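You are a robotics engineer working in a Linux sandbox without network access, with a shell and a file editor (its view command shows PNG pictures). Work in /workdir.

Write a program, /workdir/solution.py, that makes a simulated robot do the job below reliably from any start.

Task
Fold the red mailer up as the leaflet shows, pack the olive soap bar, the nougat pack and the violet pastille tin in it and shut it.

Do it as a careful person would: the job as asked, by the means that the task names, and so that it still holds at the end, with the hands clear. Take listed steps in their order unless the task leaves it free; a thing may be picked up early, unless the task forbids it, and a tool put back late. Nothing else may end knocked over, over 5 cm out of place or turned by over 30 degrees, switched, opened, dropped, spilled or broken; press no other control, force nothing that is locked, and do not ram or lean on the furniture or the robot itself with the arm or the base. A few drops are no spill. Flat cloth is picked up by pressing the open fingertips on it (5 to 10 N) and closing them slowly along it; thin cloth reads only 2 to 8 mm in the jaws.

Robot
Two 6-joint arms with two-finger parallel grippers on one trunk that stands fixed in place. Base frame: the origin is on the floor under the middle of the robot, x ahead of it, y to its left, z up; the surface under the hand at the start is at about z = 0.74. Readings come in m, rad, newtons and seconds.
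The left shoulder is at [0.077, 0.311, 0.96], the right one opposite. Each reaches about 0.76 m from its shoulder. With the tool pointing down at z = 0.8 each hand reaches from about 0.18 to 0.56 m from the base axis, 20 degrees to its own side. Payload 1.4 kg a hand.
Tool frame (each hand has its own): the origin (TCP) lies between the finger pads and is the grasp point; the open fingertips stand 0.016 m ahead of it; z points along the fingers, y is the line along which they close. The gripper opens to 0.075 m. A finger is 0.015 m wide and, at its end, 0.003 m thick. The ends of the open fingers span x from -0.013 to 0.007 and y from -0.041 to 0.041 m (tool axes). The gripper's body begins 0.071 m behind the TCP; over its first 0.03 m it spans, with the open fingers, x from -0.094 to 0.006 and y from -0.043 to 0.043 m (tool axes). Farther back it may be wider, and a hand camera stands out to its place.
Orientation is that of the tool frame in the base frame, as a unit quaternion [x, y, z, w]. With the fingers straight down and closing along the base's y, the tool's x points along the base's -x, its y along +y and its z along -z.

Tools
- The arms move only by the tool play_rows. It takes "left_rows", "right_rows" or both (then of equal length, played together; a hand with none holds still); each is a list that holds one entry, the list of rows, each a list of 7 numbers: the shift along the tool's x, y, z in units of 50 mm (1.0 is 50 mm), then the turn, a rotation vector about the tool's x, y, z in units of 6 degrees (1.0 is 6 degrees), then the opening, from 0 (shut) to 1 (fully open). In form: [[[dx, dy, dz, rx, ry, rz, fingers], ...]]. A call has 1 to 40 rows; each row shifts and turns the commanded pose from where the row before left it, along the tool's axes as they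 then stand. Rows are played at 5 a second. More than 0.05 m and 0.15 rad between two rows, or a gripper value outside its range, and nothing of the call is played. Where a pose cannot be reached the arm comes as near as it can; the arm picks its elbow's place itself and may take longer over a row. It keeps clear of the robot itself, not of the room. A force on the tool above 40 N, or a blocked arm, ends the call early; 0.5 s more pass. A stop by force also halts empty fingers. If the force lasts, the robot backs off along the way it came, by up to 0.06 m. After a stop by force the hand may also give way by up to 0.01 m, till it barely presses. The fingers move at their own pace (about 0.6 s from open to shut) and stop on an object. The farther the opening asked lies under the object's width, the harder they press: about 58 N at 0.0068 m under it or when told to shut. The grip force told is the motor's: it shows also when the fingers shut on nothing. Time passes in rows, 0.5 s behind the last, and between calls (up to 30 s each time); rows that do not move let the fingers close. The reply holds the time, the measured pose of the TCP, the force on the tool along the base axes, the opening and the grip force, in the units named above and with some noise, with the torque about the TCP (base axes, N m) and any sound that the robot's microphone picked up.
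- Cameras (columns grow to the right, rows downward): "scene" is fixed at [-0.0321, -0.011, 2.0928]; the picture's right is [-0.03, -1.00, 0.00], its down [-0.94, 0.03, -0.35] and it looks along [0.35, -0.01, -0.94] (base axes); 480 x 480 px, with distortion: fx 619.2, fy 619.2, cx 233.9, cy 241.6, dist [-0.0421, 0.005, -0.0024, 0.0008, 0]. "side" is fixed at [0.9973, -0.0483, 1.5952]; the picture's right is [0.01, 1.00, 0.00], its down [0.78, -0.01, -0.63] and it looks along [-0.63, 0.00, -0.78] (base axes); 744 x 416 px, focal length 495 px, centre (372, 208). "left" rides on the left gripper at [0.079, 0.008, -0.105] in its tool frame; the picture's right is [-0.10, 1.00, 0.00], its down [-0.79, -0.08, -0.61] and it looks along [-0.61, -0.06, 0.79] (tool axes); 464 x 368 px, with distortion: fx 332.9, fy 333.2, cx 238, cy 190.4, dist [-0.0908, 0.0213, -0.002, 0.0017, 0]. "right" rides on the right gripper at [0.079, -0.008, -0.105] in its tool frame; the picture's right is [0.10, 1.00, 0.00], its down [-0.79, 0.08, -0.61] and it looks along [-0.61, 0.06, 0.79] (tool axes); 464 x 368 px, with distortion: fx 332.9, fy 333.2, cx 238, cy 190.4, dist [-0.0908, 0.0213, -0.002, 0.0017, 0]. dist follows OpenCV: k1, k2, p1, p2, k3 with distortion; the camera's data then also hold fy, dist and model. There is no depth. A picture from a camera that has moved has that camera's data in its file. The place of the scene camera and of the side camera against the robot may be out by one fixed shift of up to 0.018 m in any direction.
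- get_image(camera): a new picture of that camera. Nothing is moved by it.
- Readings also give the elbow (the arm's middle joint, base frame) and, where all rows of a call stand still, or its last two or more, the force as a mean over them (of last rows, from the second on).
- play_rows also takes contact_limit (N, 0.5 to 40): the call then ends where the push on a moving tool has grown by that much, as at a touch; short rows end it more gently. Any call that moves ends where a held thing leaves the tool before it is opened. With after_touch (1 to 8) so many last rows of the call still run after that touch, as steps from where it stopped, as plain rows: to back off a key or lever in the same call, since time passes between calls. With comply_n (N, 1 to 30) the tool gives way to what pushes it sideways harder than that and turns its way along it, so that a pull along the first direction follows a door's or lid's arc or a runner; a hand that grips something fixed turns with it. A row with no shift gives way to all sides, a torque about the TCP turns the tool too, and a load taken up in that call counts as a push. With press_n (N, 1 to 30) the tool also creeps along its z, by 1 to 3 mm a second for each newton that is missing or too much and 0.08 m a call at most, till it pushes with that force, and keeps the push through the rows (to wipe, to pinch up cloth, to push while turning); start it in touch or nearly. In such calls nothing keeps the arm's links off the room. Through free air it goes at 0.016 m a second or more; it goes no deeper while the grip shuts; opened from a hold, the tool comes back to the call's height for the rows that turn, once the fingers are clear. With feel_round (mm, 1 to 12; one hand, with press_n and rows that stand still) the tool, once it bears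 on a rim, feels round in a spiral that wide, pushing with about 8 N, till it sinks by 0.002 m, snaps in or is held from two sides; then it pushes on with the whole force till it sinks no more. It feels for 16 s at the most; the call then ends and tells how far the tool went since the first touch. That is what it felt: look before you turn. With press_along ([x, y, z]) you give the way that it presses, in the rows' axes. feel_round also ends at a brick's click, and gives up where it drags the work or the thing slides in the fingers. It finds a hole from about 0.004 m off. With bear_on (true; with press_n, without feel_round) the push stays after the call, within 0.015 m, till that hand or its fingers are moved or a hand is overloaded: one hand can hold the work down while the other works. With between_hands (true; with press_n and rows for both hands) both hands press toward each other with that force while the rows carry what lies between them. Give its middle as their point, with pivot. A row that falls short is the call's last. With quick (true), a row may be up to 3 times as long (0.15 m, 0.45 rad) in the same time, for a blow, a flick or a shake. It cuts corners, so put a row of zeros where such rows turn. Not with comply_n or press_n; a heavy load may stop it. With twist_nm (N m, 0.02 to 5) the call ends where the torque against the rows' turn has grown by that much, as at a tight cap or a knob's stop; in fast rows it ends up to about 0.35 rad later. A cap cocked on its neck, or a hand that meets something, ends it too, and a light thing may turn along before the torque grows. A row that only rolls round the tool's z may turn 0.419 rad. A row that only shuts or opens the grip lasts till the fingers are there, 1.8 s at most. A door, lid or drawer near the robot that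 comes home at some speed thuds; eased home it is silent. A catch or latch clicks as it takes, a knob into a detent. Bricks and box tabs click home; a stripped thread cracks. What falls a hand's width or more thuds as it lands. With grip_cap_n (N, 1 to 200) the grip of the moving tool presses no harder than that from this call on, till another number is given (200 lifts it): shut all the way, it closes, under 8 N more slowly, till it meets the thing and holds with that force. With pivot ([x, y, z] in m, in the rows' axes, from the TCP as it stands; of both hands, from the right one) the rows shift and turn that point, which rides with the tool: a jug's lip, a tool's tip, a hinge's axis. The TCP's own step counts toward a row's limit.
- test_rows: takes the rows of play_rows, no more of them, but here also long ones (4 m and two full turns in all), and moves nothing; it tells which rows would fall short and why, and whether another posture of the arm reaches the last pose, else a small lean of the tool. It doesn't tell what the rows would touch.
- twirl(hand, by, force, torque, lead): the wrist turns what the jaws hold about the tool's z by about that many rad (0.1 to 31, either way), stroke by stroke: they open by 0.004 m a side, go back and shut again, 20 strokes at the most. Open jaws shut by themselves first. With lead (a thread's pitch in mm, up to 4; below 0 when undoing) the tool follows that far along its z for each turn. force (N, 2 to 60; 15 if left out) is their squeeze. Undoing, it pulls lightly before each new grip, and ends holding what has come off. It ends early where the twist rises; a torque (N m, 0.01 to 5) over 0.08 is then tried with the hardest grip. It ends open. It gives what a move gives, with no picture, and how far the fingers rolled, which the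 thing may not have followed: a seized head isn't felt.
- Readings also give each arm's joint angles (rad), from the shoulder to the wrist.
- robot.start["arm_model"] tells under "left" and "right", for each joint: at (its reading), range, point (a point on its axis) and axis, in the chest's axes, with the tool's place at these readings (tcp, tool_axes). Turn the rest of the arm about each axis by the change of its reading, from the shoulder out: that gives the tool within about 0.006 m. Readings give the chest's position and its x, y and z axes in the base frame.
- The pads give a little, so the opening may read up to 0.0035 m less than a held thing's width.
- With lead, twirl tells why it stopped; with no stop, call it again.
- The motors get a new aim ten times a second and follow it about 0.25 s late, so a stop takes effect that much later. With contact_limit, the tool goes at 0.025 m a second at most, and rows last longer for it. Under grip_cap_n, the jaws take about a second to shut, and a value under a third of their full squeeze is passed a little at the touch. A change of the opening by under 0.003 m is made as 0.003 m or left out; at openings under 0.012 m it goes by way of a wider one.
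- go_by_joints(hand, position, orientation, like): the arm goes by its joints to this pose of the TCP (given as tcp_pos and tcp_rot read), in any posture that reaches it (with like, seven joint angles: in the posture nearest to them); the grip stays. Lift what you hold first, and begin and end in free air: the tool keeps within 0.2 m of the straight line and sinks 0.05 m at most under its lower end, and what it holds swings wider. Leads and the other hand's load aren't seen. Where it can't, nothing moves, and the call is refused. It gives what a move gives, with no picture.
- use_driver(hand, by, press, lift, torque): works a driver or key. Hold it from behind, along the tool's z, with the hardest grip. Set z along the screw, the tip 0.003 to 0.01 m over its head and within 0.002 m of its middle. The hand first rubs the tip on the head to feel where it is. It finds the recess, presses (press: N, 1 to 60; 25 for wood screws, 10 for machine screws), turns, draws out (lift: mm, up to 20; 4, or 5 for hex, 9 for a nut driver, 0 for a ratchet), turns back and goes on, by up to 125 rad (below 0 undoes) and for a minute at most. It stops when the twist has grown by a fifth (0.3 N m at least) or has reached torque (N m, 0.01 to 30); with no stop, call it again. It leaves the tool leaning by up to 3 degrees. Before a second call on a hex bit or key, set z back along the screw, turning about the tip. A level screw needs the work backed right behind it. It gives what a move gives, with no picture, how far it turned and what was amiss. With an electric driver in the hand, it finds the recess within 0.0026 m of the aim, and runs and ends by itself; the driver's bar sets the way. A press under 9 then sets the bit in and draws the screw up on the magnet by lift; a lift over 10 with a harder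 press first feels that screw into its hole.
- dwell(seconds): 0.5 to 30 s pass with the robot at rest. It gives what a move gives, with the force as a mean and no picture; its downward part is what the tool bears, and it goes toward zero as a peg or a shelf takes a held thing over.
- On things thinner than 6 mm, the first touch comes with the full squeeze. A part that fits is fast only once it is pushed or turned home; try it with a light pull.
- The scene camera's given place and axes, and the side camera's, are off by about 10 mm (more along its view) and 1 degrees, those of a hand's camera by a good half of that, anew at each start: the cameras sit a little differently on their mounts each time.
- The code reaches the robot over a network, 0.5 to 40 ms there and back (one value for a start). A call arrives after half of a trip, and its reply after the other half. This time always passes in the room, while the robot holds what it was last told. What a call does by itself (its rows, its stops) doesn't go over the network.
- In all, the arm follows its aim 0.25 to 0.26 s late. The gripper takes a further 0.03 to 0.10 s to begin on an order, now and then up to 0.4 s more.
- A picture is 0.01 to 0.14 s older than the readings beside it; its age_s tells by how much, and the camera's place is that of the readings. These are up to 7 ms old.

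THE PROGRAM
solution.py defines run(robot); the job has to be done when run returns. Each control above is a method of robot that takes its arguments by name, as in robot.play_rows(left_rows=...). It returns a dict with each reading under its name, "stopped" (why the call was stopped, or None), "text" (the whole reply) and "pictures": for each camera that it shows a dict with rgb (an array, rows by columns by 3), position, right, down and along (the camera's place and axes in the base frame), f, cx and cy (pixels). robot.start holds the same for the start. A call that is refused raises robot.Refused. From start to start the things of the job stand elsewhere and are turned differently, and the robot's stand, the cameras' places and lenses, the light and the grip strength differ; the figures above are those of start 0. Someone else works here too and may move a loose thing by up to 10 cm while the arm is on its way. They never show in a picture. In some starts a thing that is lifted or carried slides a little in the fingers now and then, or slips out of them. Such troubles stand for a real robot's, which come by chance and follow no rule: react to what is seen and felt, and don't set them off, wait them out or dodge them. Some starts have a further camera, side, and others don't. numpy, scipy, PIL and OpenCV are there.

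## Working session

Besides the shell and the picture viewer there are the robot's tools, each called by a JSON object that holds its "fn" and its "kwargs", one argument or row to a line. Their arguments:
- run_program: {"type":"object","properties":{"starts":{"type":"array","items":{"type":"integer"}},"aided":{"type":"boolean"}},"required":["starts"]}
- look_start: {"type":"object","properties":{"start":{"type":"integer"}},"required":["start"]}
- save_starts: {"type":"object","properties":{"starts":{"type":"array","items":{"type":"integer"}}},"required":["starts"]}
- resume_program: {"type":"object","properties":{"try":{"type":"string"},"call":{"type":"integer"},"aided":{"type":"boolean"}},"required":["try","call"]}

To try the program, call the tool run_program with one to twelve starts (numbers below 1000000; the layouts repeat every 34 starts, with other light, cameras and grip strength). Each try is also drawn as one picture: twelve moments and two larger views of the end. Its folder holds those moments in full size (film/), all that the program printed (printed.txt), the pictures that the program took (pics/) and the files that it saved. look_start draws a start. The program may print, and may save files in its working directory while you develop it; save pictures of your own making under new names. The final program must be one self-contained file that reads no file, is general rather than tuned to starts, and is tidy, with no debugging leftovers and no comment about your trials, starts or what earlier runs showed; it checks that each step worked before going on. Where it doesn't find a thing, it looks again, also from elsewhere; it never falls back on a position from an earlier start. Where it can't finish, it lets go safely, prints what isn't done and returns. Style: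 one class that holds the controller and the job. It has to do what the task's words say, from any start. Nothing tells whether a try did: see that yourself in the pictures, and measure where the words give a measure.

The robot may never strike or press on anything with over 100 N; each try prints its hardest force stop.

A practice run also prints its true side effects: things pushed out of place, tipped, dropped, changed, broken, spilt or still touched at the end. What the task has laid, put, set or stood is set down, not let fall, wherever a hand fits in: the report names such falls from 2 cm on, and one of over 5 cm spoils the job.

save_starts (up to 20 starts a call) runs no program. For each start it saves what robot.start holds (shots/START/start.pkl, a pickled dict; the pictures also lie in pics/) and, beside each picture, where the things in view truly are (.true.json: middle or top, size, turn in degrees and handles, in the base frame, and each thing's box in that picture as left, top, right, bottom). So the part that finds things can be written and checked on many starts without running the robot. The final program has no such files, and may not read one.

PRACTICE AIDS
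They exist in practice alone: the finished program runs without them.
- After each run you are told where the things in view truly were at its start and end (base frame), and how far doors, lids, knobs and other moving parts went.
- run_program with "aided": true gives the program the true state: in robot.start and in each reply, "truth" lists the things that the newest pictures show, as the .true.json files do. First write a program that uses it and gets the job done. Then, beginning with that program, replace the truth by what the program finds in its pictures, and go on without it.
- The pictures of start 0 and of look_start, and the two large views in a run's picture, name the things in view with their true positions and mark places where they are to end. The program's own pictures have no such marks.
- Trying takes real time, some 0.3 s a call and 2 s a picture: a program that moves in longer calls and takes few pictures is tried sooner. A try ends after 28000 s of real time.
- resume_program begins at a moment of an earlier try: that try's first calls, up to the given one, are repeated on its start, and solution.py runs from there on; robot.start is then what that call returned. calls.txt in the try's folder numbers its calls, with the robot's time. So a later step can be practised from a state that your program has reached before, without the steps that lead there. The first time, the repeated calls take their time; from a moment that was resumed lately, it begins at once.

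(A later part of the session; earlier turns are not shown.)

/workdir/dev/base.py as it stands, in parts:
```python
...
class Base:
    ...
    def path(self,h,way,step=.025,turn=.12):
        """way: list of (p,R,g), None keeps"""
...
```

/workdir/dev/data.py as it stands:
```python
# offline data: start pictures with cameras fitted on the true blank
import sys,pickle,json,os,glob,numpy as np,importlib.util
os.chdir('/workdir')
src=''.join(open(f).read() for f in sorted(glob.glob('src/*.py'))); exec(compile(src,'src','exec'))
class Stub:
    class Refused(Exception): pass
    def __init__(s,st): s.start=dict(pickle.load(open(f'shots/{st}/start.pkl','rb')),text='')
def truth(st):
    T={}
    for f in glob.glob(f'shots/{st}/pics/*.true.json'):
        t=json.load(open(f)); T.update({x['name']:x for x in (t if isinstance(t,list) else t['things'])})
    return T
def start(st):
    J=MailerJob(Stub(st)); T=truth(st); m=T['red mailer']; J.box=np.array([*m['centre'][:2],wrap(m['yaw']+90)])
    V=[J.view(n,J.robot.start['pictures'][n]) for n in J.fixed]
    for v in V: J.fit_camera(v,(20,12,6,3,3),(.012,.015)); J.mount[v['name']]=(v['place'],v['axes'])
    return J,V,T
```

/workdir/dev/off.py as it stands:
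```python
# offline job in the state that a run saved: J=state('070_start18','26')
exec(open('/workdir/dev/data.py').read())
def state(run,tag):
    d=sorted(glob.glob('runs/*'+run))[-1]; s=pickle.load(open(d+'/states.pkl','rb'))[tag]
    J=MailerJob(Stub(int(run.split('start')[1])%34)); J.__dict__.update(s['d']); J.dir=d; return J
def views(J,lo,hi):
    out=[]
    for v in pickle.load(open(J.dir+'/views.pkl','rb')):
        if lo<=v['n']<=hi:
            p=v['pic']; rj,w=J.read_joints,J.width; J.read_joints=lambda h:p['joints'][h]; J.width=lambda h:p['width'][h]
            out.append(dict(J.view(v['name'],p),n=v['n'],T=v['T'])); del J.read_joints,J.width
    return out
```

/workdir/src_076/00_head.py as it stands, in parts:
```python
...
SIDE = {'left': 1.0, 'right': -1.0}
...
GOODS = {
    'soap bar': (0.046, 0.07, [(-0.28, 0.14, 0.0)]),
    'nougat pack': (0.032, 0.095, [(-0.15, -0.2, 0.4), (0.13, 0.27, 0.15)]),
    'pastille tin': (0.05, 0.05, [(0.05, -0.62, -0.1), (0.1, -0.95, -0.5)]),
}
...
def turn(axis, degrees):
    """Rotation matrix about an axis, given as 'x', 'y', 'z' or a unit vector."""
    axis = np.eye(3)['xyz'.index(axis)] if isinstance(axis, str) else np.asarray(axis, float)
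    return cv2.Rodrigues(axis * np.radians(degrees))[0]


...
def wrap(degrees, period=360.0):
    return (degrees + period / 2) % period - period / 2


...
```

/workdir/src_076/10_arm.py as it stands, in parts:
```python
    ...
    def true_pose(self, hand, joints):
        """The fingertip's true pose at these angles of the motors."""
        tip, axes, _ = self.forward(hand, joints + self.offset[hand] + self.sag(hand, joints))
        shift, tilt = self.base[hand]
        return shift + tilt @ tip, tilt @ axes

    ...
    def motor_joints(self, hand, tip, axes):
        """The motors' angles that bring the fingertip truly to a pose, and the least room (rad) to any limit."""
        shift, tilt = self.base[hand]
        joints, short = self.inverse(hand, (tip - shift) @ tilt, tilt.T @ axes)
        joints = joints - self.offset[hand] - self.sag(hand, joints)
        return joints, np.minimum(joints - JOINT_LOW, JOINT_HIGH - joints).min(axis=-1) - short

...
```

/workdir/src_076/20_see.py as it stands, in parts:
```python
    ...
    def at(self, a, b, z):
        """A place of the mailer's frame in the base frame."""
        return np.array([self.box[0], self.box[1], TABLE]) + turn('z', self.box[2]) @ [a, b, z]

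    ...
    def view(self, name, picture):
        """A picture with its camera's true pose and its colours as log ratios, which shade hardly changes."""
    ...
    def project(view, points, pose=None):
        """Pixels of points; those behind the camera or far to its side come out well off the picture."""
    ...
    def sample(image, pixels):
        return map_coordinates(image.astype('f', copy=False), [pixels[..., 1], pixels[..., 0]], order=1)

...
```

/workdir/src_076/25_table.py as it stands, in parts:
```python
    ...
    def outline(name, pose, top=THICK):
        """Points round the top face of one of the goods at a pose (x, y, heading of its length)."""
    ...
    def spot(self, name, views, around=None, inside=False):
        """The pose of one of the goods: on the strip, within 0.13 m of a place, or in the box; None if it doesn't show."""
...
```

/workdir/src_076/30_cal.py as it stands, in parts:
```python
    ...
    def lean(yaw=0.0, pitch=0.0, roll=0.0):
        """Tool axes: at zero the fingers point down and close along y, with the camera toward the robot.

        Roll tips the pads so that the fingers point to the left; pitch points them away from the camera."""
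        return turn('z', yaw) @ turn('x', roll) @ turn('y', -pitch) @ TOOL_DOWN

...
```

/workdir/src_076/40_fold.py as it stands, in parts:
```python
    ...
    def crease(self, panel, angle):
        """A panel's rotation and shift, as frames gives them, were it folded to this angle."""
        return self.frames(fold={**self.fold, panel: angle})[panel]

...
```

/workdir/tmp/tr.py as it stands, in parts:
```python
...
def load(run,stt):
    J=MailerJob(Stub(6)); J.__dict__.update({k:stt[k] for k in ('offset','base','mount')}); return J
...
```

View /workdir/tmp/m.png

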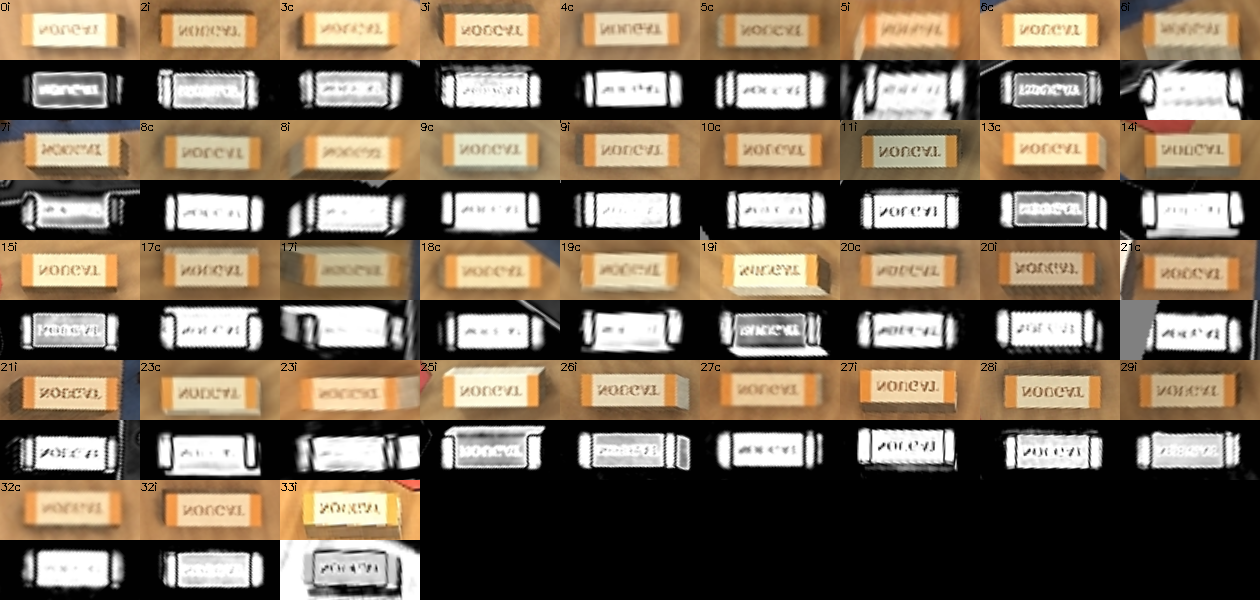

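```bash
cd /workdir && dev/lg 076 14,4,3,9,20 'packing soap' | cut -c1-420
```

```text
== 076_start14
#413 25 packing soap bar | = B(417 -103 8) LT=90 LI=89 | = B(383 -66 -5) d(3 -6 -1) | = B(383 -66 -4) | = B(383 -65 -5) | o soap ssr e(-2 0 -1) in [10 48 11] 1 t0
#453 26 packing nougat pack | = B(383 -66 -5) | = B(383 -66 -5) | o noug ssr e(-4 -1 0) in [33 -30 11] -89 t0
#473 27 packing pastille tin | = B(383 -66 -5) | = B(382 -65 -5) | o past ssl e(-2 -2 0) in [-12 -32 12] -29 t0
#499 28 folding left wing | = B(382 -65 -5) lid=-1/8 | = B(401 -87 4) d(-9 3 0) | = B(402 -92 4) d(1 -5 -0) back=91/83 lid=4/14 LW=23/30
#528 29 folding left wing | = B(402 -91 4) lid=4/14 | = B(402 -90 4) d(-8 -0 -0) lid=4/14 | = B(403 -90 4) LW=87/90
#556 30 folding right wing | = B(403 -92 4) | = B(407 -96 -4) d(-3 -6 0) | = B(402 -94 -6) RW=24/31
#581 31 folding right wing | = B(401 -96 -6) lid=4/14 | = B(407 -96 -6) d(-3 -6 -2) lid=4/14 | = B(408 -93 -5) RW=90
#606 32 folding tuck flap | = B(408 -93 -5) | = B(404 -91 4) 
#625 !! While folding the tuck flap: the left hand does not get to its place | ~ UNREACH left [.4431 .0013 1.042] -.03229 [.5279 .7339 .546 1.48 1.066 -.8348] | = B(405 -91 4) 
#633 33 folding tuck flap
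#635 !! While folding the tuck flap: the left hand does not get to its place | ABORT mishaps | clock 1257 real 2026 cpu 101
== 076_start20
#295 14 packing soap bar | = B(382 24 1) | = B(396 24 -2) | = B(396 24 -2) | = B(397 24 -2) | o soap ssl e(-4 0 1) in [1 47 11] -2 t0
#335 15 packing nougat pack | = B(397 24 -2) | = B(398 24 -2) | o noug ssr e(-1 1 0) in [36 -29 11] 90 t0
#357 16 packing pastille tin | = B(398 24 -2) | = B(398 24 -2) | o past ssl e(-2 0 -0) in [-16 -30 12] 43 t0
#384 17 folding left wing | = B(398 27 -2) e(-3 3 0) | = B(405 16 5) d(-5 6 1) | = B(404 10 5) d(-1 -6 0) back=91 lid=6 LW=23
#410 18 folding left wing | = B(405 13 5) e(-2 3 0) | = B(407 13 5) e(-2 3 0) | = B(407 11 5) LW=86
#433 19 folding right wing | = B(407 9 5) | = B(410 8 -3) | = B(403 11 -5) d(-7 3 -2) RW=22
#458 20 folding right wing | = B(403 10 -5) | = B(403 10 -5) d(-7 0 -1) | = B(404 11 -4) RW=82
#480 21 folding tuck flap | = B(401 10 -3) e(-6 -2 1) | = B(414 1 4) d(-6 1 0) | = B(414 1 4) | = B(417 -0 5) lid=?/5 flap=?/80
#513 22 shutting lid | = B(417 -0 5) flap=82 | ~ STOP stopped in row 1 (left hand): the held thing left the tool; the commanded pose is now the measured one [] | = B(384 -1 6) d(-33 -0 2) lid=79 flap=99/115 LW=89/103 RW=89/108
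#534 23 shutting lid | = B(384 2 6) lid=83 flap=96/115 LW=89/103 RW=89/108 | = B(401 13 7) d(-19 13 3) e(-2 -3 0) | = B(402 13 7) e(-1 -3 -0) lid=91/80 flap=89/115 LW=89/103 RW=89/108 | = B(400 17 8) LW=89/100 RW=89/100
#563 24 END
#563 !! The mailer is folded, packed and shut. | clock 1201 real 1867 cpu 87
== 076_start3
#378 22 packing soap bar | = B(427 -104 9) LT=90 LI=90 | = B(398 -81 -3) d(8 -1 1) e(3 -1 1) | = B(398 -81 -3) e(3 -1 1) | = B(398 -81 -4) e(3 -1 0) | o soap ssl e(-2 -2 -1) in [8 45 11] -3 t0
#414 23 packing nougat pack | = B(398 -82 -3) e(3 -2 1) | = B(399 -82 -3) e(3 -2 -0) | o noug ssr e(-2 -3 0) in [29 -28 11] -90 t0
#437 24 packing pastille tin | o past l e(-4 -1 -0)
#457 25 packing pastille tin | = B(399 -82 -3) e(3 -2 -0) | = B(400 -82 -3) e(3 -2 0) | o past ssl e(-2 -2 0) in [-11 -30 11] 15 t0
#481 26 folding left wing | = B(396 -81 -3) | = B(404 -96 5) d(-6 4 1) | = B(405 -103 5) d(1 -6 0) e(2 -2 1) lid=4 LW=24
#506 27 folding left wing | = B(403 -101 5) | = B(406 -101 5) | = B(408 -102 4) e(1 -1 0) LW=88/94
#528 28 folding right wing | = B(407 -102 5) | = B(412 -99 -2) | = B(409 -99 -4) RW=23/28
#555 29 folding right wing | = B(408 -98 -3) e(-1 -1 2) | = B(415 -97 -2) d(5 3 2) e(1 -1 2) | = B(416 -98 -2) e(2 -2 1) RW=91
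#576 30 folding tuck flap | = B(413 -96 -4) | = B(407 -97 5) d(7 3 1) | = B(406 -97 6) e(-1 -1 2) | = B(409 -98 6) lid=?/4 flap=?/78
#605 31 shutting lid | = B(407 -100 7) e(-2 -2 2) flap=77 | = B(408 -97 6) lid=89/95 flap=90/95 RW=91/115
#625 32 END
#625 !! The mailer is folded, packed and shut. | clock 1305 real 1978 cpu 102
== 076_start4
#321 15 packing soap bar | = B(435 4 13) LI=86/90 | = B(416 48 -1) d(6 -2 -1) e(4 0 -1) | = B(416 49 -1) e(4 1 -1) | = B(416 49 -1) e(4 1 -1) | o soap ssl e(-2 1 -1) in [10 45 11] 2 t0
#361 16 packing nougat pack | = B(416 49 -1) e(4 1 -1) | = B(421 48 1) e(5 1 -0) | o noug ssr e(-0 1 0) in [28 -32 11] 89 t0
#386 17 packing pastille tin | = B(421 48 1) e(5 1 -0) | = B(421 48 1) e(5 1 0) | o past ssl e(-2 1 -0) in [-13 -32 11] 35 t0
#416 18 folding left wing | = B(420 49 1) e(4 2 -0) | = B(422 52 3) d(12 2 -1) e(5 2 -1) back=89 | = B(416 47 4) d(-6 -5 1) e(2 0 0) LW=24
#440 19 folding left wing | = B(414 48 4) | = B(416 48 5) d(6 -2 1) | = B(418 47 4) e(2 -0 0) LW=84
#462 20 folding right wing | = B(418 47 5) e(2 -0 1) | = B(414 50 -3) e(1 -0 1) | = B(408 51 -5) d(-6 2 -2) RW=24
#487 21 folding right wing | = B(407 52 -4) | = B(412 51 -4) | = B(414 51 -4) e(2 -1 -0) RW=85
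#510 22 folding tuck flap | = B(412 51 -4) | = B(432 44 5) d(-8 4 1) | = B(436 44 6) e(2 1 1) | = B(431 43 4) lid=?/-1 flap=?/82
#541 23 shutting lid | = B(435 43 7) e(2 1 3) flap=80 | ~ STOP stopped in row 1 (left hand): the arm was blocked (hand on something outside); the commanded pose is now the m []
#546 !! While shutting the lid: stopped in row 1 (left hand): the arm was blocked (hand on something outside); the commanded pose is now the measured one | ^^^^^^^^^^^^^^^^^^^^^^^^^^^^^^^^^^^^^^^^^^^^^^^
 File "solution.py", line 841, in track
 self.fit_mailer([self.look(name) for name in self.fixed + [hand] * bool(hand)], doubtful)
 ~~~~~~~~~~~~~~~^^^^^^^^^^^^^^^^^^^^^^^^^^^^^^^^^^^^^^^^^^^^^^^^^^^^^^^^^^^^^^^^^^^^^^^^^^
 File "solution.py", line 2175, in fit_mailer
 before=(self.box.copy(),dict(self.fold)); r=super().fit_mailer(views,doubtful,*a,**k); n0=min(v['n'] for v in views)
 ~~~~~~~~~~~~~~~~~~^^^^^^^^^^^^^^^^^^^^^^^
 File "solution.py", line 832, in fit_mailer
 raise Hindered('the mailer does not look as it should')
<run_path>.Hindered: the mailer does not look as it should
 | clock 1152 real 1810 cpu 85
== 076_start9
#346 19 packing soap bar | = B(437 29 13) d(-5 -1 -1) e(-2 3 -0) | = B(421 57 -0) d(11 -3 -0) e(4 2 -0) | = B(421 57 -0) e(4 2 -0) | = B(422 57 -1) e(4 2 0) | o soap ssl e(-3 3 1) in [13 45 11] -0 t0
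#380 20 packing nougat pack | = B(419 57 -1) e(1 2 -0) | = B(426 56 -1) d(16 -4 -1) e(5 2 0) | = B(426 54 -1) e(5 0 0) | = B(433 56 1) d(6 2 2) e(6 2 0) | o noug ssr e(-2 3 0) in [27 -30 11] 89 t0
#416 21 packing pastille tin | = B(430 56 1) e(3 2 -0) | = B(425 59 -1) d(15 -1 -1) e(4 3 -1) | = B(425 59 -1) e(4 3 -1) | = B(426 58 -1) e(4 2 -1) | o past ssl e(-1 0 -0) in [-12 -30 12] 51 t0
#450 22 folding left wing | = B(425 59 -1) e(3 3 -1) | = B(423 61 3) d(13 1 -1) e(3 4 -1) | = B(420 56 4) e(4 3 -0) back=91 LW=22/29
#474 23 folding left wing | = B(417 56 2) e(1 3 -2) | = B(424 56 3) d(14 -4 -1) e(3 4 -1) | = B(419 56 4) e(4 3 -0)
#501 24 folding left wing | = B(418 56 3) e(3 3 -1) | = B(423 56 3) d(13 -4 -1) e(3 3 -1) | = B(420 56 4) e(4 0 -0) LW=89
#525 25 folding right wing | = B(419 55 4) e(3 -1 0) | = B(414 59 -3) e(3 -1 1) | = B(410 60 -4) e(4 -1 -0) RW=23/27
#550 26 folding right wing | = B(406 60 -5) | = B(413 61 -4) e(2 -0 -0) | = B(414 62 -4) e(3 1 -0) RW=90
#570 27 folding tuck flap | = B(411 62 -4) | = B(446 31 4) | = B(446 32 4) | = B(446 29 5) lid=?/-2 flap=?/76
#597 28 shutting lid | = B(446 29 5) flap=74 | = B(450 30 6) lid=92 flap=88/82 LW=89/100
#617 29 END
#617 !! The mailer is folded, packed and shut. | clock 1311 real 2095 cpu 129
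```

```bash
cd /workdir && dev/tr 076_start14 606 636 l | cut -c1-120; echo; dev/tr 076_start3 585 596 l | cut -c1-120; echo; dev/tr 076_start4 541 556 l | cut -c1-120; for i in 611 612 613 614; do dev/tx 076_start14 $i $i | grep -E 'left_joint|reach|stop' | cut -c1-300; done
```

```text
#607 l at [-52 -1 88] err [2 -1 9] F [1 -1 1] cmdF [0 0 0] w 29.6
#608 l at [-55 1 77] err [-1 1 -3] F [-6 6 0] cmdF [0 0 0] w 29.6
#609 l at [-55 1 76] err [-1 1 -4] F [-2 2 -0] cmdF [0 0 0] w 29.6
#610 l at [-56 1 76] err [-2 1 -4] F [-0 1 -1] cmdF [0 0 0] w 29.6
#611 l at [-55 -0 79] err [-1 -0 -0] F [-2 2 -0] cmdF [0 0 0] w 29.6
#614 l at [-53 -2 45] err [1 -2 6] F [1 -0 1] cmdF [0 0 0] w 2.6
#615 l at [-52 -1 44] err [2 -1 5] F [2 -1 3] cmdF [0 0 -1] w 2.6
#616 l at [-54 3 109] err [-0 3 -1] F [1 -0 -1] cmdF [0 0 0] w 29.6
#620 l at [49 63 238] err [-3 7 1] F [2 -0 1] cmdF [0 0 0] w 37.6
#621 l at [48 61 224] err [-4 5 -13] F [5 -3 4] cmdF [0 0 0] w 37.6
#622 l at [47 60 222] err [-5 4 -15] F [-8 4 -3] cmdF [0 0 0] w 37.6
#623 l at [45 60 222] err [-7 4 -15] F [-2 2 -1] cmdF [0 0 0] w 37.6
#624 l at [45 60 222] err [-7 4 -15] F [-5 3 -2] cmdF [0 0 0] w 37.6
#625 l at [46 61 221] err [-6 5 -16] F [0 -0 1] cmdF [0 0 0] w 37.6
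#628 l at [46 70 215] err [-0 10 -6] F [1 -2 1] cmdF [0 0 0] w 56.6
#629 l at [36 108 302] err [-9 18 -20] F [1 0 -1] cmdF [0 0 0] w 56.6
#630 l at [-130 546 214] err [-9 6 -16] F [2 1 1] cmdF [0 0 0] w 56.6
#631 l at [-130 546 214] err [-9 6 -16] F [2 1 0] cmdF [0 0 0] w 56.6
#634 l at [52 68 236] err [1 12 -1] F [-2 2 -0] cmdF [0 0 0] w 37.6
#635 l at [43 60 221] err [-8 4 -17] F [-9 5 -4] cmdF [0 0 0] w 37.6

#587 l at [41 52 235] err [-4 -4 -3] F [-2 2 -0] cmdF [0 0 0] w 37.6
#588 l at [46 55 236] err [1 -1 -2] F [-0 0 0] cmdF [0 0 0] w 37.6
#591 l at [49 17 183] err [0 2 2] F [-3 3 1] cmdF [0 0 0] w 37.6
#592 l at [50 15 183] err [2 0 2] F [-5 5 -0] cmdF [0 0 0] w 37.6
#593 l at [47 14 178] err [-1 -1 -3] F [-5 4 -2] cmdF [0 0 0] w 37.6
#594 l at [49 15 179] err [0 -0 -2] F [7 -5 1] cmdF [0 0 0] w 37.6
#595 l at [48 14 183] err [-1 -1 2] F [8 -7 2] cmdF [0 0 0] w 37.6
#596 l at [48 15 182] err [-0 -0 1] F [-1 1 0] cmdF [0 0 0] w 2.1

#542 l at [34 19 188] err [1 0 0] F [-0 0 2] cmdF [0 0 0] w 56.0
#545 l at [8 7 118] err [34 -5 39] F [1 4 10] cmdF [0 0 -4] w 37.1
#546 l at [4 6 113] err [30 -6 34] F [-1 1 -1] cmdF [-1 0 -7] w 36.2
#549 l at [3 6 111] err [-2 0 -2] F [-0 0 -1] cmdF [0 0 0] w 54.5
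#550 l at [-34 44 180] err [-10 8 -21] F [0 -0 -4] cmdF [0 0 0] w 54.5
left_joint angles: [0.845, 0.752, 0.0, 1.374, 0.717, 1.23, -0.705]
stops so far: 1, the hardest at 40 N
left_joint angles: [0.845, 0.801, 0.0, 1.436, 0.593, 1.229, -0.703]
stops so far: 1, the hardest at 40 N
```

View /workdir/runs/076_start4/film.png

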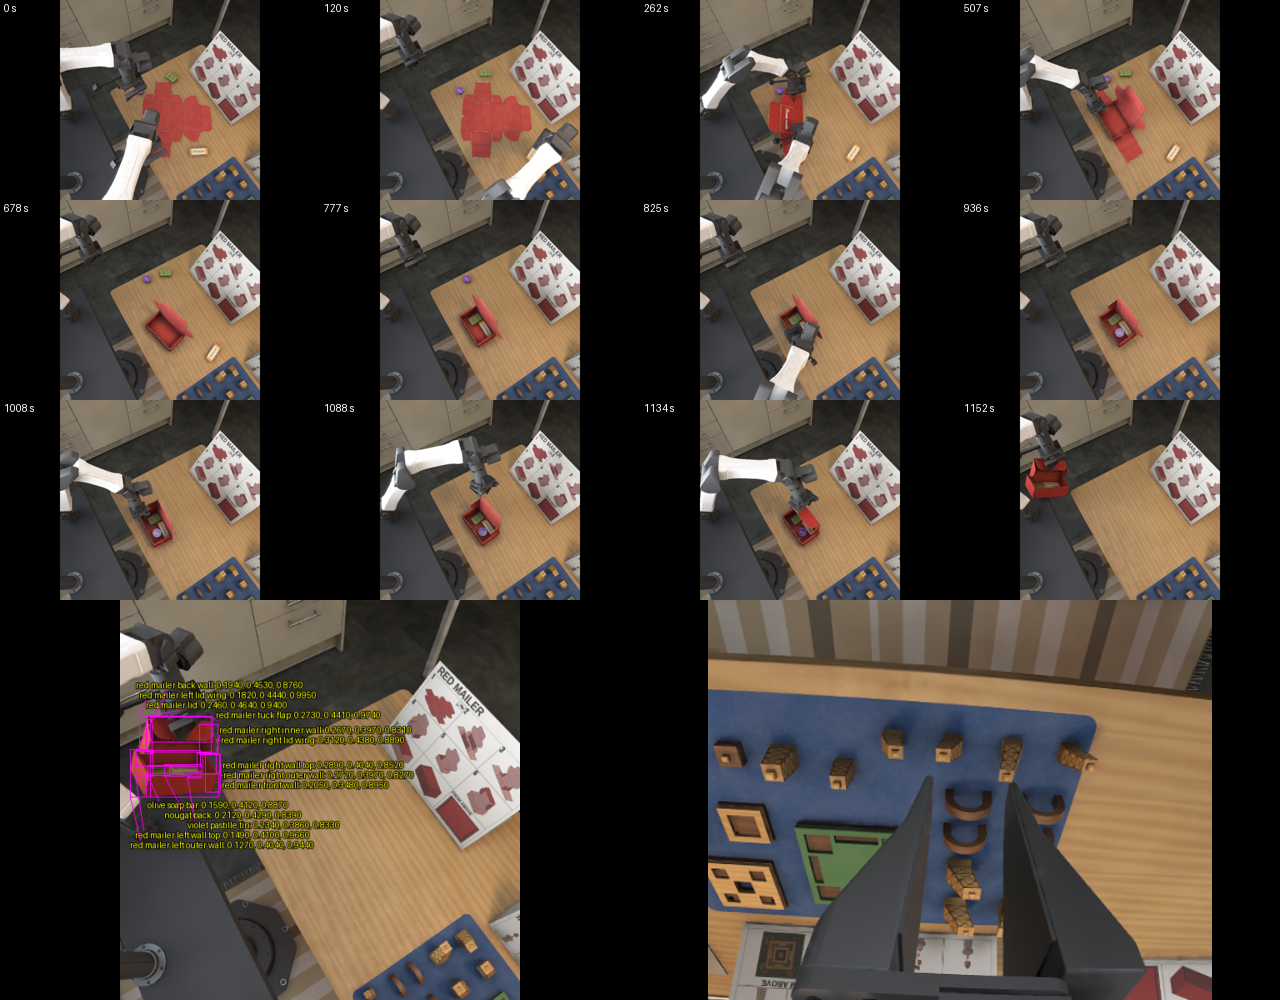

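```bash
cd /workdir && python3 - <<'E'
exec(open('/workdir/dev/off.py').read())
def crop(J,v,size=420,half=.14):
    c=J.project(v,J.at(0,0,.08)); k=size/2/(half*v['f']/np.linalg.norm(J.at(0,0,.08)-v['place']))
    M=np.array([[k,0,size/2-k*c[0]],[0,k,size/2-k*c[1]]]); return cv2.warpAffine(v['rgb'][...,::-1].copy(),M,(size,size),flags=cv2.INTER_CUBIC)
J=state('076_start4','23'); t=[]
for v in views(J,543,548):
    T=v['T']; print(v['n'],v['name'],T['red mailer']['centre'],T['red mailer']['yaw'],T['red mailer']['tilt'],{k:T[k]['now'] for k in ('lid','flap','left wing','right wing','back') if k in T},J.box)
    t.append(crop(J,v))
cv2.imwrite('tmp/m.png',np.hstack(t))
E
dev/tx 076_start4 545 546 | grep -E 'left_(ft|torque|grip|joint)|stop|heard' | cut -c1-200; dev/tr 076_start20 513 525 l;  dev/tr 076_start3 605 614 l; dev/tr 076_start9 597 606 l
```

```text
543 scene [0.433, 0.042, 0.741] -86.0 0 {'lid': 1.0, 'flap': 79.5, 'left wing': 82.2, 'right wing': 85.0, 'back': 89.7} [0.43053227 0.04274388 4.18129857]
544 side [0.433, 0.042, 0.741] -86.0 0 {'lid': 1.0, 'flap': 79.5, 'left wing': 82.2, 'right wing': 85.0, 'back': 89.7} [0.43053227 0.04274388 4.18129857]
547 scene [0.447, 0.039, 0.741] -86.0 0 {'lid': 41.7, 'flap': 133.7, 'left wing': 87.9, 'right wing': 87.9, 'back': 90.6} [0.43053227 0.04274388 4.18129857]
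548 side [0.447, 0.039, 0.741] -86.0 0 {'lid': 41.7, 'flap': 133.6, 'left wing': 87.9, 'right wing': 87.9, 'back': 90.6} [0.43053227 0.04274388 4.18129857]
left_ft_force: [0.9, 3.7, 10.3]
left_torque: [0.1, 0.08, -0.05]
left_grip_width: 0.0371
left_grip_force: 4.8
left_joint angles: [0.654, 0.255, 0.0, 2.45, -0.6, 1.511, -1.016]
left_ft_force: [-1.0, 1.2, -1.0]
left_torque: [0.03, -0.07, 0.0]
left_grip_width: 0.0362
left_grip_force: 1.6
left_joint angles: [0.658, 0.264, 0.0, 2.464, -0.621, 1.501, -1.026]
stops so far: 1
stopped in row 1 (left hand): the arm was blocked (hand on something outside); the commanded pose is now the measured one
#514 l at [24 20 187] err [1 1 3] F [-0 -0 1] cmdF [0 0 0] w 56.2
#515 l at [23 19 182] err [0 0 -1] F [1 0 1] cmdF [0 0 0] w 56.2
#518 l at [4 7 109] err [29 -5 29] F [2 2 9] cmdF [0 -0 -4] w 37.4
#519 l at [1 7 106] err [27 -5 26] F [3 3 12] cmdF [-1 -0 -7] w 37.4
#520 l at [-31 15 63] err [-6 3 -16] F [3 -2 7] cmdF [-2 -0 -9] w 38.2
#521 l at [-21 10 76] err [4 -2 -3] F [0 2 1] cmdF [-1 -0 -7] w 37.4
#522 l at [-37 17 65] err [-12 5 -14] F [3 -2 4] cmdF [-1 -0 -7] w 38.2
#523 l at [-50 17 64] err [3 5 -2] F [-4 4 16] cmdF [-0 -0 -9] w 69.3
#524 l at [-50 17 64] err [3 5 -2] F [-4 3 14] cmdF [-0 -0 -9] w 69.4
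#525 l at [-63 15 112] err [-10 3 -14] F [-2 2 -3] cmdF [0 0 0] w 70.7
#606 l at [25 20 191] err [0 1 6] F [2 -3 2] cmdF [0 0 0] w 56.1
#607 l at [25 18 185] err [-0 -1 -0] F [1 -1 1] cmdF [0 0 0] w 56.1
#610 l at [-29 17 73] err [-4 5 -6] F [1 -3 3] cmdF [0 0 -4] w 36.1
#611 l at [-28 17 74] err [-3 5 -5] F [-2 0 2] cmdF [1 0 -3] w 36.1
#612 l at [-27 16 75] err [-2 4 -4] F [-2 2 1] cmdF [1 0 -2] w 35.9
#613 l at [-24 16 78] err [1 4 -2] F [-2 2 -0] cmdF [1 0 -1] w 35.7
#614 l at [-49 16 67] err [5 4 1] F [-3 2 14] cmdF [-0 -0 -9] w 68.9
#598 l at [38 19 196] err [1 -0 3] F [0 1 0] cmdF [0 0 0] w 56.2
#599 l at [35 18 192] err [-2 -1 -1] F [3 -1 1] cmdF [0 0 0] w 56.2
#600 l at [38 19 192] err [1 0 -0] F [-5 2 -2] cmdF [0 0 0] w 56.2
#603 l at [-28 16 71] err [-3 4 -8] F [-0 -0 5] cmdF [0 -0 -4] w 36.0
#604 l at [-26 16 72] err [-1 4 -7] F [-4 2 4] cmdF [1 -0 -2] w 35.8
#605 l at [-20 14 77] err [5 2 -2] F [-3 2 2] cmdF [1 -0 -1] w 35.7
#606 l at [-54 16 63] err [-0 4 -3] F [-2 3 13] cmdF [-0 0 -9] w 71.0
```

View /workdir/tmp/m.png

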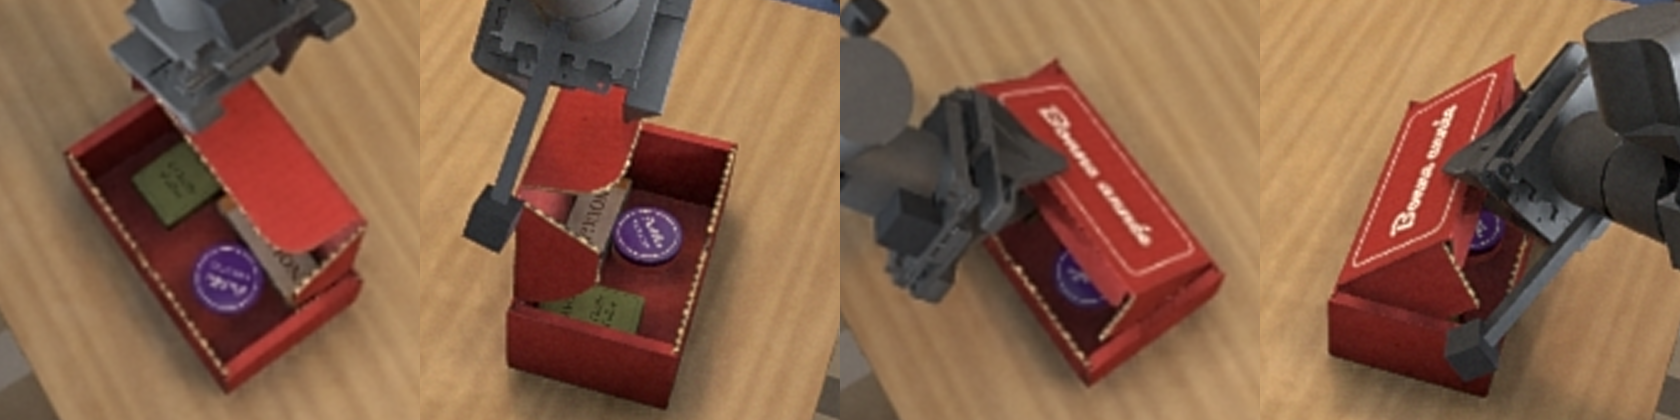

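```bash
cd /workdir; for r in 070 074 076; do dev/lg $r | grep -E 'wing|shutting' | cut -c1-60,200-420 | head -0; done; for r in 070 071 072 073 074; do dev/lg $r | grep -E '^==|folding (left|right) wing|shutting lid' | sed -E 's/= B\([^)]*\)//g; s/[de]\([^)]*\)//g; s/ +/ /g' | cut -c1-200; done
```

```text
== 070_start15
== 070_start18
== 070_start2
== 070_start6
== 071_start15
== 072_start15
== 073_start6
== 074_start14
== 074_start15
== 074_start18
#461 22 folding left wing | | | lid=?/8 LW=23/79
#484 23 folding right wing | lid=4 LW=23/78 | LW=23/79 | lid=?/2 LW=23/81 RW=?/15
#508 24 folding right wing | LW=23/82 | LW=23/81 | lid=?/-3 LW=23/83 RW=?/50
#527 25 folding right wing | lid=-3 LW=23/84 | LW=23/83 | lid=?/-3 LW=23/84 RW=?/91
#576 27 shutting lid | flap=76/73 LW=23/82 | lid=?/98 flap=?/77 LT=95/90 LI=85/90 LW=-8/82
== 074_start2
#422 19 folding left wing | | | lid=?/0 LW=?/85
#441 20 folding right wing | LW=91/85 | | lid=?/1 RW=87
#492 22 shutting lid | flap=80 LW=91/81 | lid=?/76 flap=?/93
#506 23 shutting lid
#521 24 shutting lid | lid=74 flap=102 LW=90/81
#536 25 shutting lid | lid=79/65 flap=99/88 RW=89/79 | lid=?/77 flap=?/86
#552 26 shutting lid
#566 27 shutting lid | ~ STOP stopped in row 1 (left hand): the arm was blocked (hand on something outside); the commanded pose is now the m []
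== 074_start28
#406 19 folding left wing | | | lid=?/1 LW=?/83
#426 20 folding right wing | LW=87/83 | | lid=?/1 RW=86
#474 22 shutting lid | | lid=?/78 flap=99/92
#485 23 shutting lid
== 074_start4
== 074_start6
#409 18 folding left wing | | | lid=?/-3 LW=?/126
#429 19 folding right wing | LW=46/126 | LW=46/127 | lid=?/-4 RW=?/83
#475 21 shutting lid | flap=78 LW=46/127 | ~ STOP stopped in row 5 (left hand): the held thing left the tool; the commanded pose is now the measured one [] | lid=?/15 flap=?/85
#491 22 shutting lid | lid=17 flap=86 LW=35/127 | lid=?/69 flap=?/99
#506 23 shutting lid | lid=90/70 flap=90/98 LW=-32/127 RW=89/83
#522 24 shutting lid
#535 25 shutting lid
#549 26 shutting lid | lid=76/72 flap=101
== 074_start8
#507 23 folding left wing | | | lid=?/1 LW=90
#526 24 folding right wing | | | lid=?/2 RW=?/53
#546 25 folding right wing | | | lid=?/1 RW=?/86
#591 27 shutting lid | flap=79/71 | lid=?/107 flap=?/90
```

```bash
cd /workdir && for i in 620 621 622 623 624 625 634 635; do dev/tx 076_start14 $i $i | grep -E 'left_joint|left_tcp_pos|reach|stopped' | cut -c1-300 | tr '\n' ' '; echo; done; python3 - <<'E'
exec(open('/workdir/dev/off.py').read())
J=state('076_start14','33'); print(J.box,J.stations['lid'],J.fold['back'],J.fold['lid'],J.fold['flap'],J.offset['left'])
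frame, origin = J.crease('flap', J.fold['flap'])
tip=origin + frame @ [0.2336, 0.015, 0]; ax=frame @ turn('y', 90) @ J.lean(-90, 36)
for d in (0,.05,.07): print(J.motor_joints('left',tip-d*ax[:,2],ax))
E
cat dev/mk.py
```

```text
left_tcp_pos: [0.4509, -0.0106, 0.991] left_joint angles: [0.571, 0.632, 0.0, 1.004, 1.066, 1.084, -0.791] 
left_tcp_pos: [0.4495, -0.0137, 0.9771] left_joint angles: [0.579, 0.656, 0.0, 1.009, 1.059, 1.093, -0.784] 
left_tcp_pos: [0.4487, -0.0135, 0.9756] left_joint angles: [0.581, 0.658, 0.0, 1.012, 1.059, 1.093, -0.782] 
left_tcp_pos: [0.4473, -0.0146, 0.9753] left_joint angles: [0.585, 0.658, 0.0, 1.012, 1.063, 1.094, -0.782] 
left_tcp_pos: [0.4479, -0.0141, 0.9749] left_joint angles: [0.581, 0.66, 0.0, 1.011, 1.063, 1.086, -0.782] 
left_tcp_pos: [0.4479, -0.014, 0.9751] left_joint angles: [0.579, 0.66, 0.0, 1.012, 1.063, 1.086, -0.782] 
left_tcp_pos: [0.4547, -0.004, 0.9894] left_joint angles: [0.529, 0.703, 0.0, 0.892, 1.162, 1.004, -0.764] 
left_tcp_pos: [0.446, -0.0135, 0.9754] left_joint angles: [0.564, 0.754, 0.0, 0.848, 1.206, 1.033, -0.77] 
[ 0.4046711  -0.09070873  3.86516713] [ 0.4  -0.09  4.  ] 90.0 2.9111774722357726 -4.876748593496203 [ 0.00265602 -0.00177725 -0.00311849 -0.02382524  0.01856639 -0.05304641]
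(array([ 0.62962964,  0.8577674 ,  0.83335111,  1.04813364,  1.05837302,
       -0.69851331]), np.float64(0.2833511118291294))
(array([ 0.58069592,  0.79981941,  0.77266348,  1.19237221,  1.03942538,
       -0.75002005]), np.float64(0.22266347972070966))
(array([ 0.56017072,  0.78938638,  0.72418433,  1.26244365,  1.03181829,
       -0.77194491]), np.float64(0.17418433231625496))
#!/usr/bin/env python3
# mk.py EXP[:UNTIL] [RUN TAG]  -> solution.py = src + harness + dev/EXP.py, with the state marked TAG in RUN embedded
import sys,glob,pickle,base64,os
os.chdir('/workdir')
src=''.join(open(f).read() for f in sorted(glob.glob('src/*.py')))
if sys.argv[1]!='final':
    st='None'; exp,_,until=sys.argv[1].partition(':')
    if len(sys.argv)>2:
        run=sorted(glob.glob('runs/*'+sys.argv[2]))[-1]; s=pickle.load(open(run+'/states.pkl','rb'))[sys.argv[3]]
        st='pickle.loads(__import__("base64").b64decode(%r))'%base64.b64encode(pickle.dumps(s)); print('resume',os.path.basename(run),'call',s['n'])
    src=src[:src.index('def run(robot)')]+open('dev/harness.py').read()+'STATE='+st+'\nUNTIL=%r\n'%(until or None)+open('dev/'+exp+'.py').read()
open('solution.py','w').write(src); compile(src,'solution.py','exec')
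```

```bash
cd /workdir && cat > tmp/n2.py <<'E'
# evaluate spot on saved views: python3 tmp/n2.py part nparts
exec(open('/workdir/dev/off.py').read())
import time
runs=[os.path.basename(d) for d in sorted(glob.glob('runs/07[046]_*')+glob.glob('runs/0[89]*_*')) if os.path.exists(d+'/views.pkl')]
part,n=int(sys.argv[1]),int(sys.argv[2]); C=collections.Counter(); bad=[]
def judge(tag,run,J,V,name,t,fresh):
    p=J.spot(name,V); k=(tag,name[:4])
    if p is None: r='miss' if fresh else 'none'
    else:
        e=np.linalg.norm(p[:2]-t['centre'][:2]); ey=abs(wrap(p[2]-t['yaw']-90,180))*('tin' not in name)
        r='ok' if e<.012 and ey<15 else 'rough' if e<.025 else 'FALSE'
    C[k+(r,)]+=1
    if r in('miss','FALSE'): bad.append('%s:%d %s %s %s %s'%(run,V[0]['n'],tag,name[:4],r,'' if p is None else np.round(p,2)))
for run in runs[part::n]:
    d='runs/'+run; S=pickle.load(open(d+'/states.pkl','rb'))
    if len(S)<4: continue
    J=state(run,list(S)[-1]); raw=pickle.load(open(d+'/views.pkl','rb')); n0=S['2']['n']
    def mk(v):
        p=v['pic']; J.read_joints=lambda h:p['joints'][h]; J.width=lambda h:p['width'][h]
        return dict(J.view(v['name'],p),n=v['n'])
    raw=[v for v in raw if v['n']>n0]
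    pairs=[(a,b) for a,b in zip(raw,raw[1:]) if b['n']==a['n']+1 and (a['name'],b['name'])==tuple(J.fixed) and all(np.linalg.norm(J.true_pose(h,a['pic']['joints'][h])[0]-[.25,.44*SIDE[h],.97])<.04 for h in SIDE)]
    hands=[v for v in raw if v['name'] in SIDE]
    for grp in [list(p) for p in pairs[::max(1,len(pairs)//5)]]+[[v] for v in hands[::max(1,len(hands)//8)]]:
        V=[mk(v) for v in grp]; T=grp[-1]['T']; age=grp[-1]['age']
        for name in GOODS:
            t=T.get(name)
            if not t or t['centre'][2]>.7495: continue
            c=np.array(t['centre']); vis=False
            for v in V:
                px=J.project(v,J.outline(name,[*c[:2],t['yaw']+90])); H,W=v['red'].shape
                vis|=bool((px>0).all() and (px<[W,H]).all() and J.sample(v['hidden'],px).mean()<.1 and age[name]>=V[0]['n'])
            judge('fix' if len(V)>1 else 'hand',run,J,V,name,t,vis)
print(sorted(C.items())); print('\n'.join(bad))
E
(python3 tmp/n2.py 0 2 > tmp/n2_a0.txt 2>&1 & python3 tmp/n2.py 1 2 > tmp/n2_a1.txt 2>&1; wait); cat tmp/n2_a0.txt tmp/n2_a1.txt | cut -c1-900
```

```text
[(('fix', 'noug', 'FALSE'), 3), (('fix', 'noug', 'none'), 3), (('fix', 'noug', 'ok'), 42), (('fix', 'past', 'ok'), 49), (('fix', 'soap', 'miss'), 1), (('fix', 'soap', 'none'), 1), (('fix', 'soap', 'ok'), 41), (('hand', 'noug', 'FALSE'), 11), (('hand', 'noug', 'miss'), 4), (('hand', 'noug', 'none'), 51), (('hand', 'noug', 'ok'), 12), (('hand', 'past', 'none'), 49), (('hand', 'past', 'ok'), 24), (('hand', 'past', 'rough'), 1), (('hand', 'soap', 'miss'), 1), (('hand', 'soap', 'none'), 33), (('hand', 'soap', 'ok'), 22), (('hand', 'soap', 'rough'), 1)]
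070_start2:40 hand noug FALSE [ 0.18 -0.55 36.97]
074_start14:40 hand noug FALSE [ 0.32  0.27 -1.04]
074_start14:58 hand noug FALSE [ 0.34  0.27 -3.32]
074_start18:155 hand noug FALSE [  0.69  -0.17 101.62]
074_start18:175 hand noug FALSE [ 0.7  -0.2  92.99]
074_start18:202 hand noug FALSE [ 0.35  0.36 58.69]
074_start18:294 hand soap miss 
074_start18:334 hand noug FALSE [ 0.63  0.44 30.43]
074_start28:127 hand noug FALSE [ 0.84  0.   89.52]
074_start28:263 hand noug miss 
074_start6:209 hand noug FALSE [  0.31   0.31 174.61]
074_start6:358 hand noug miss 
076_start13:31 fix noug FALSE [ 0.47  0.37 -1.08]
076_start13:221 fix soap miss 
076_start13:416 fix noug FALSE [ 0.43  0.36 18.24]
076_start13:448 fix noug FALSE [ 0.43  0.36 14.34]
076_start13:67 hand noug miss 
076_start15:283 hand noug miss 
076_start4:151 hand noug FALSE [  0.75  -0.18 -15.71]
076_start4:313 hand noug FALSE [ 0.6   0.44 50.69]
[(('fix', 'noug', 'FALSE'), 4), (('fix', 'noug', 'miss'), 1), (('fix', 'noug', 'ok'), 44), (('fix', 'past', 'ok'), 50), (('fix', 'soap', 'ok'), 44), (('hand', 'noug', 'FALSE'), 7), (('hand', 'noug', 'miss'), 2), (('hand', 'noug', 'none'), 45), (('hand', 'noug', 'ok'), 14), (('hand', 'noug', 'rough'), 1), (('hand', 'past', 'miss'), 1), (('hand', 'past', 'none'), 45), (('hand', 'past', 'ok'), 19), (('hand', 'past', 'rough'), 5), (('hand', 'soap', 'none'), 37), (('hand', 'soap', 'ok'), 19)]
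070_start18:227 hand noug miss 
074_start2:40 hand noug FALSE [ 0.2  -0.53 75.29]
074_start2:373 hand noug miss 
074_start4:154 hand noug FALSE [  0.75  -0.18 168.47]
074_start4:241 hand noug FALSE [ 0.3   0.41 22.52]
074_start8:51 hand noug FALSE [ 0.54  0.37 12.83]
074_start8:82 hand noug FALSE [ 0.54  0.38 16.04]
074_start8:113 hand noug FALSE [ 0.54  0.38 11.08]
074_start8:429 hand noug FALSE [  0.63   0.4  179.07]
076_start33:31 fix noug miss 
076_start33:105 fix noug FALSE [ 0.36 -0.32  0.5 ]
076_start33:178 fix noug FALSE [ 0.46 -0.32  0.39]
076_start33:367 fix noug FALSE [ 0.24 -0.33 15.99]
076_start33:426 fix noug FALSE [ 0.24 -0.33 16.51]
076_start33:264 hand past miss 
```

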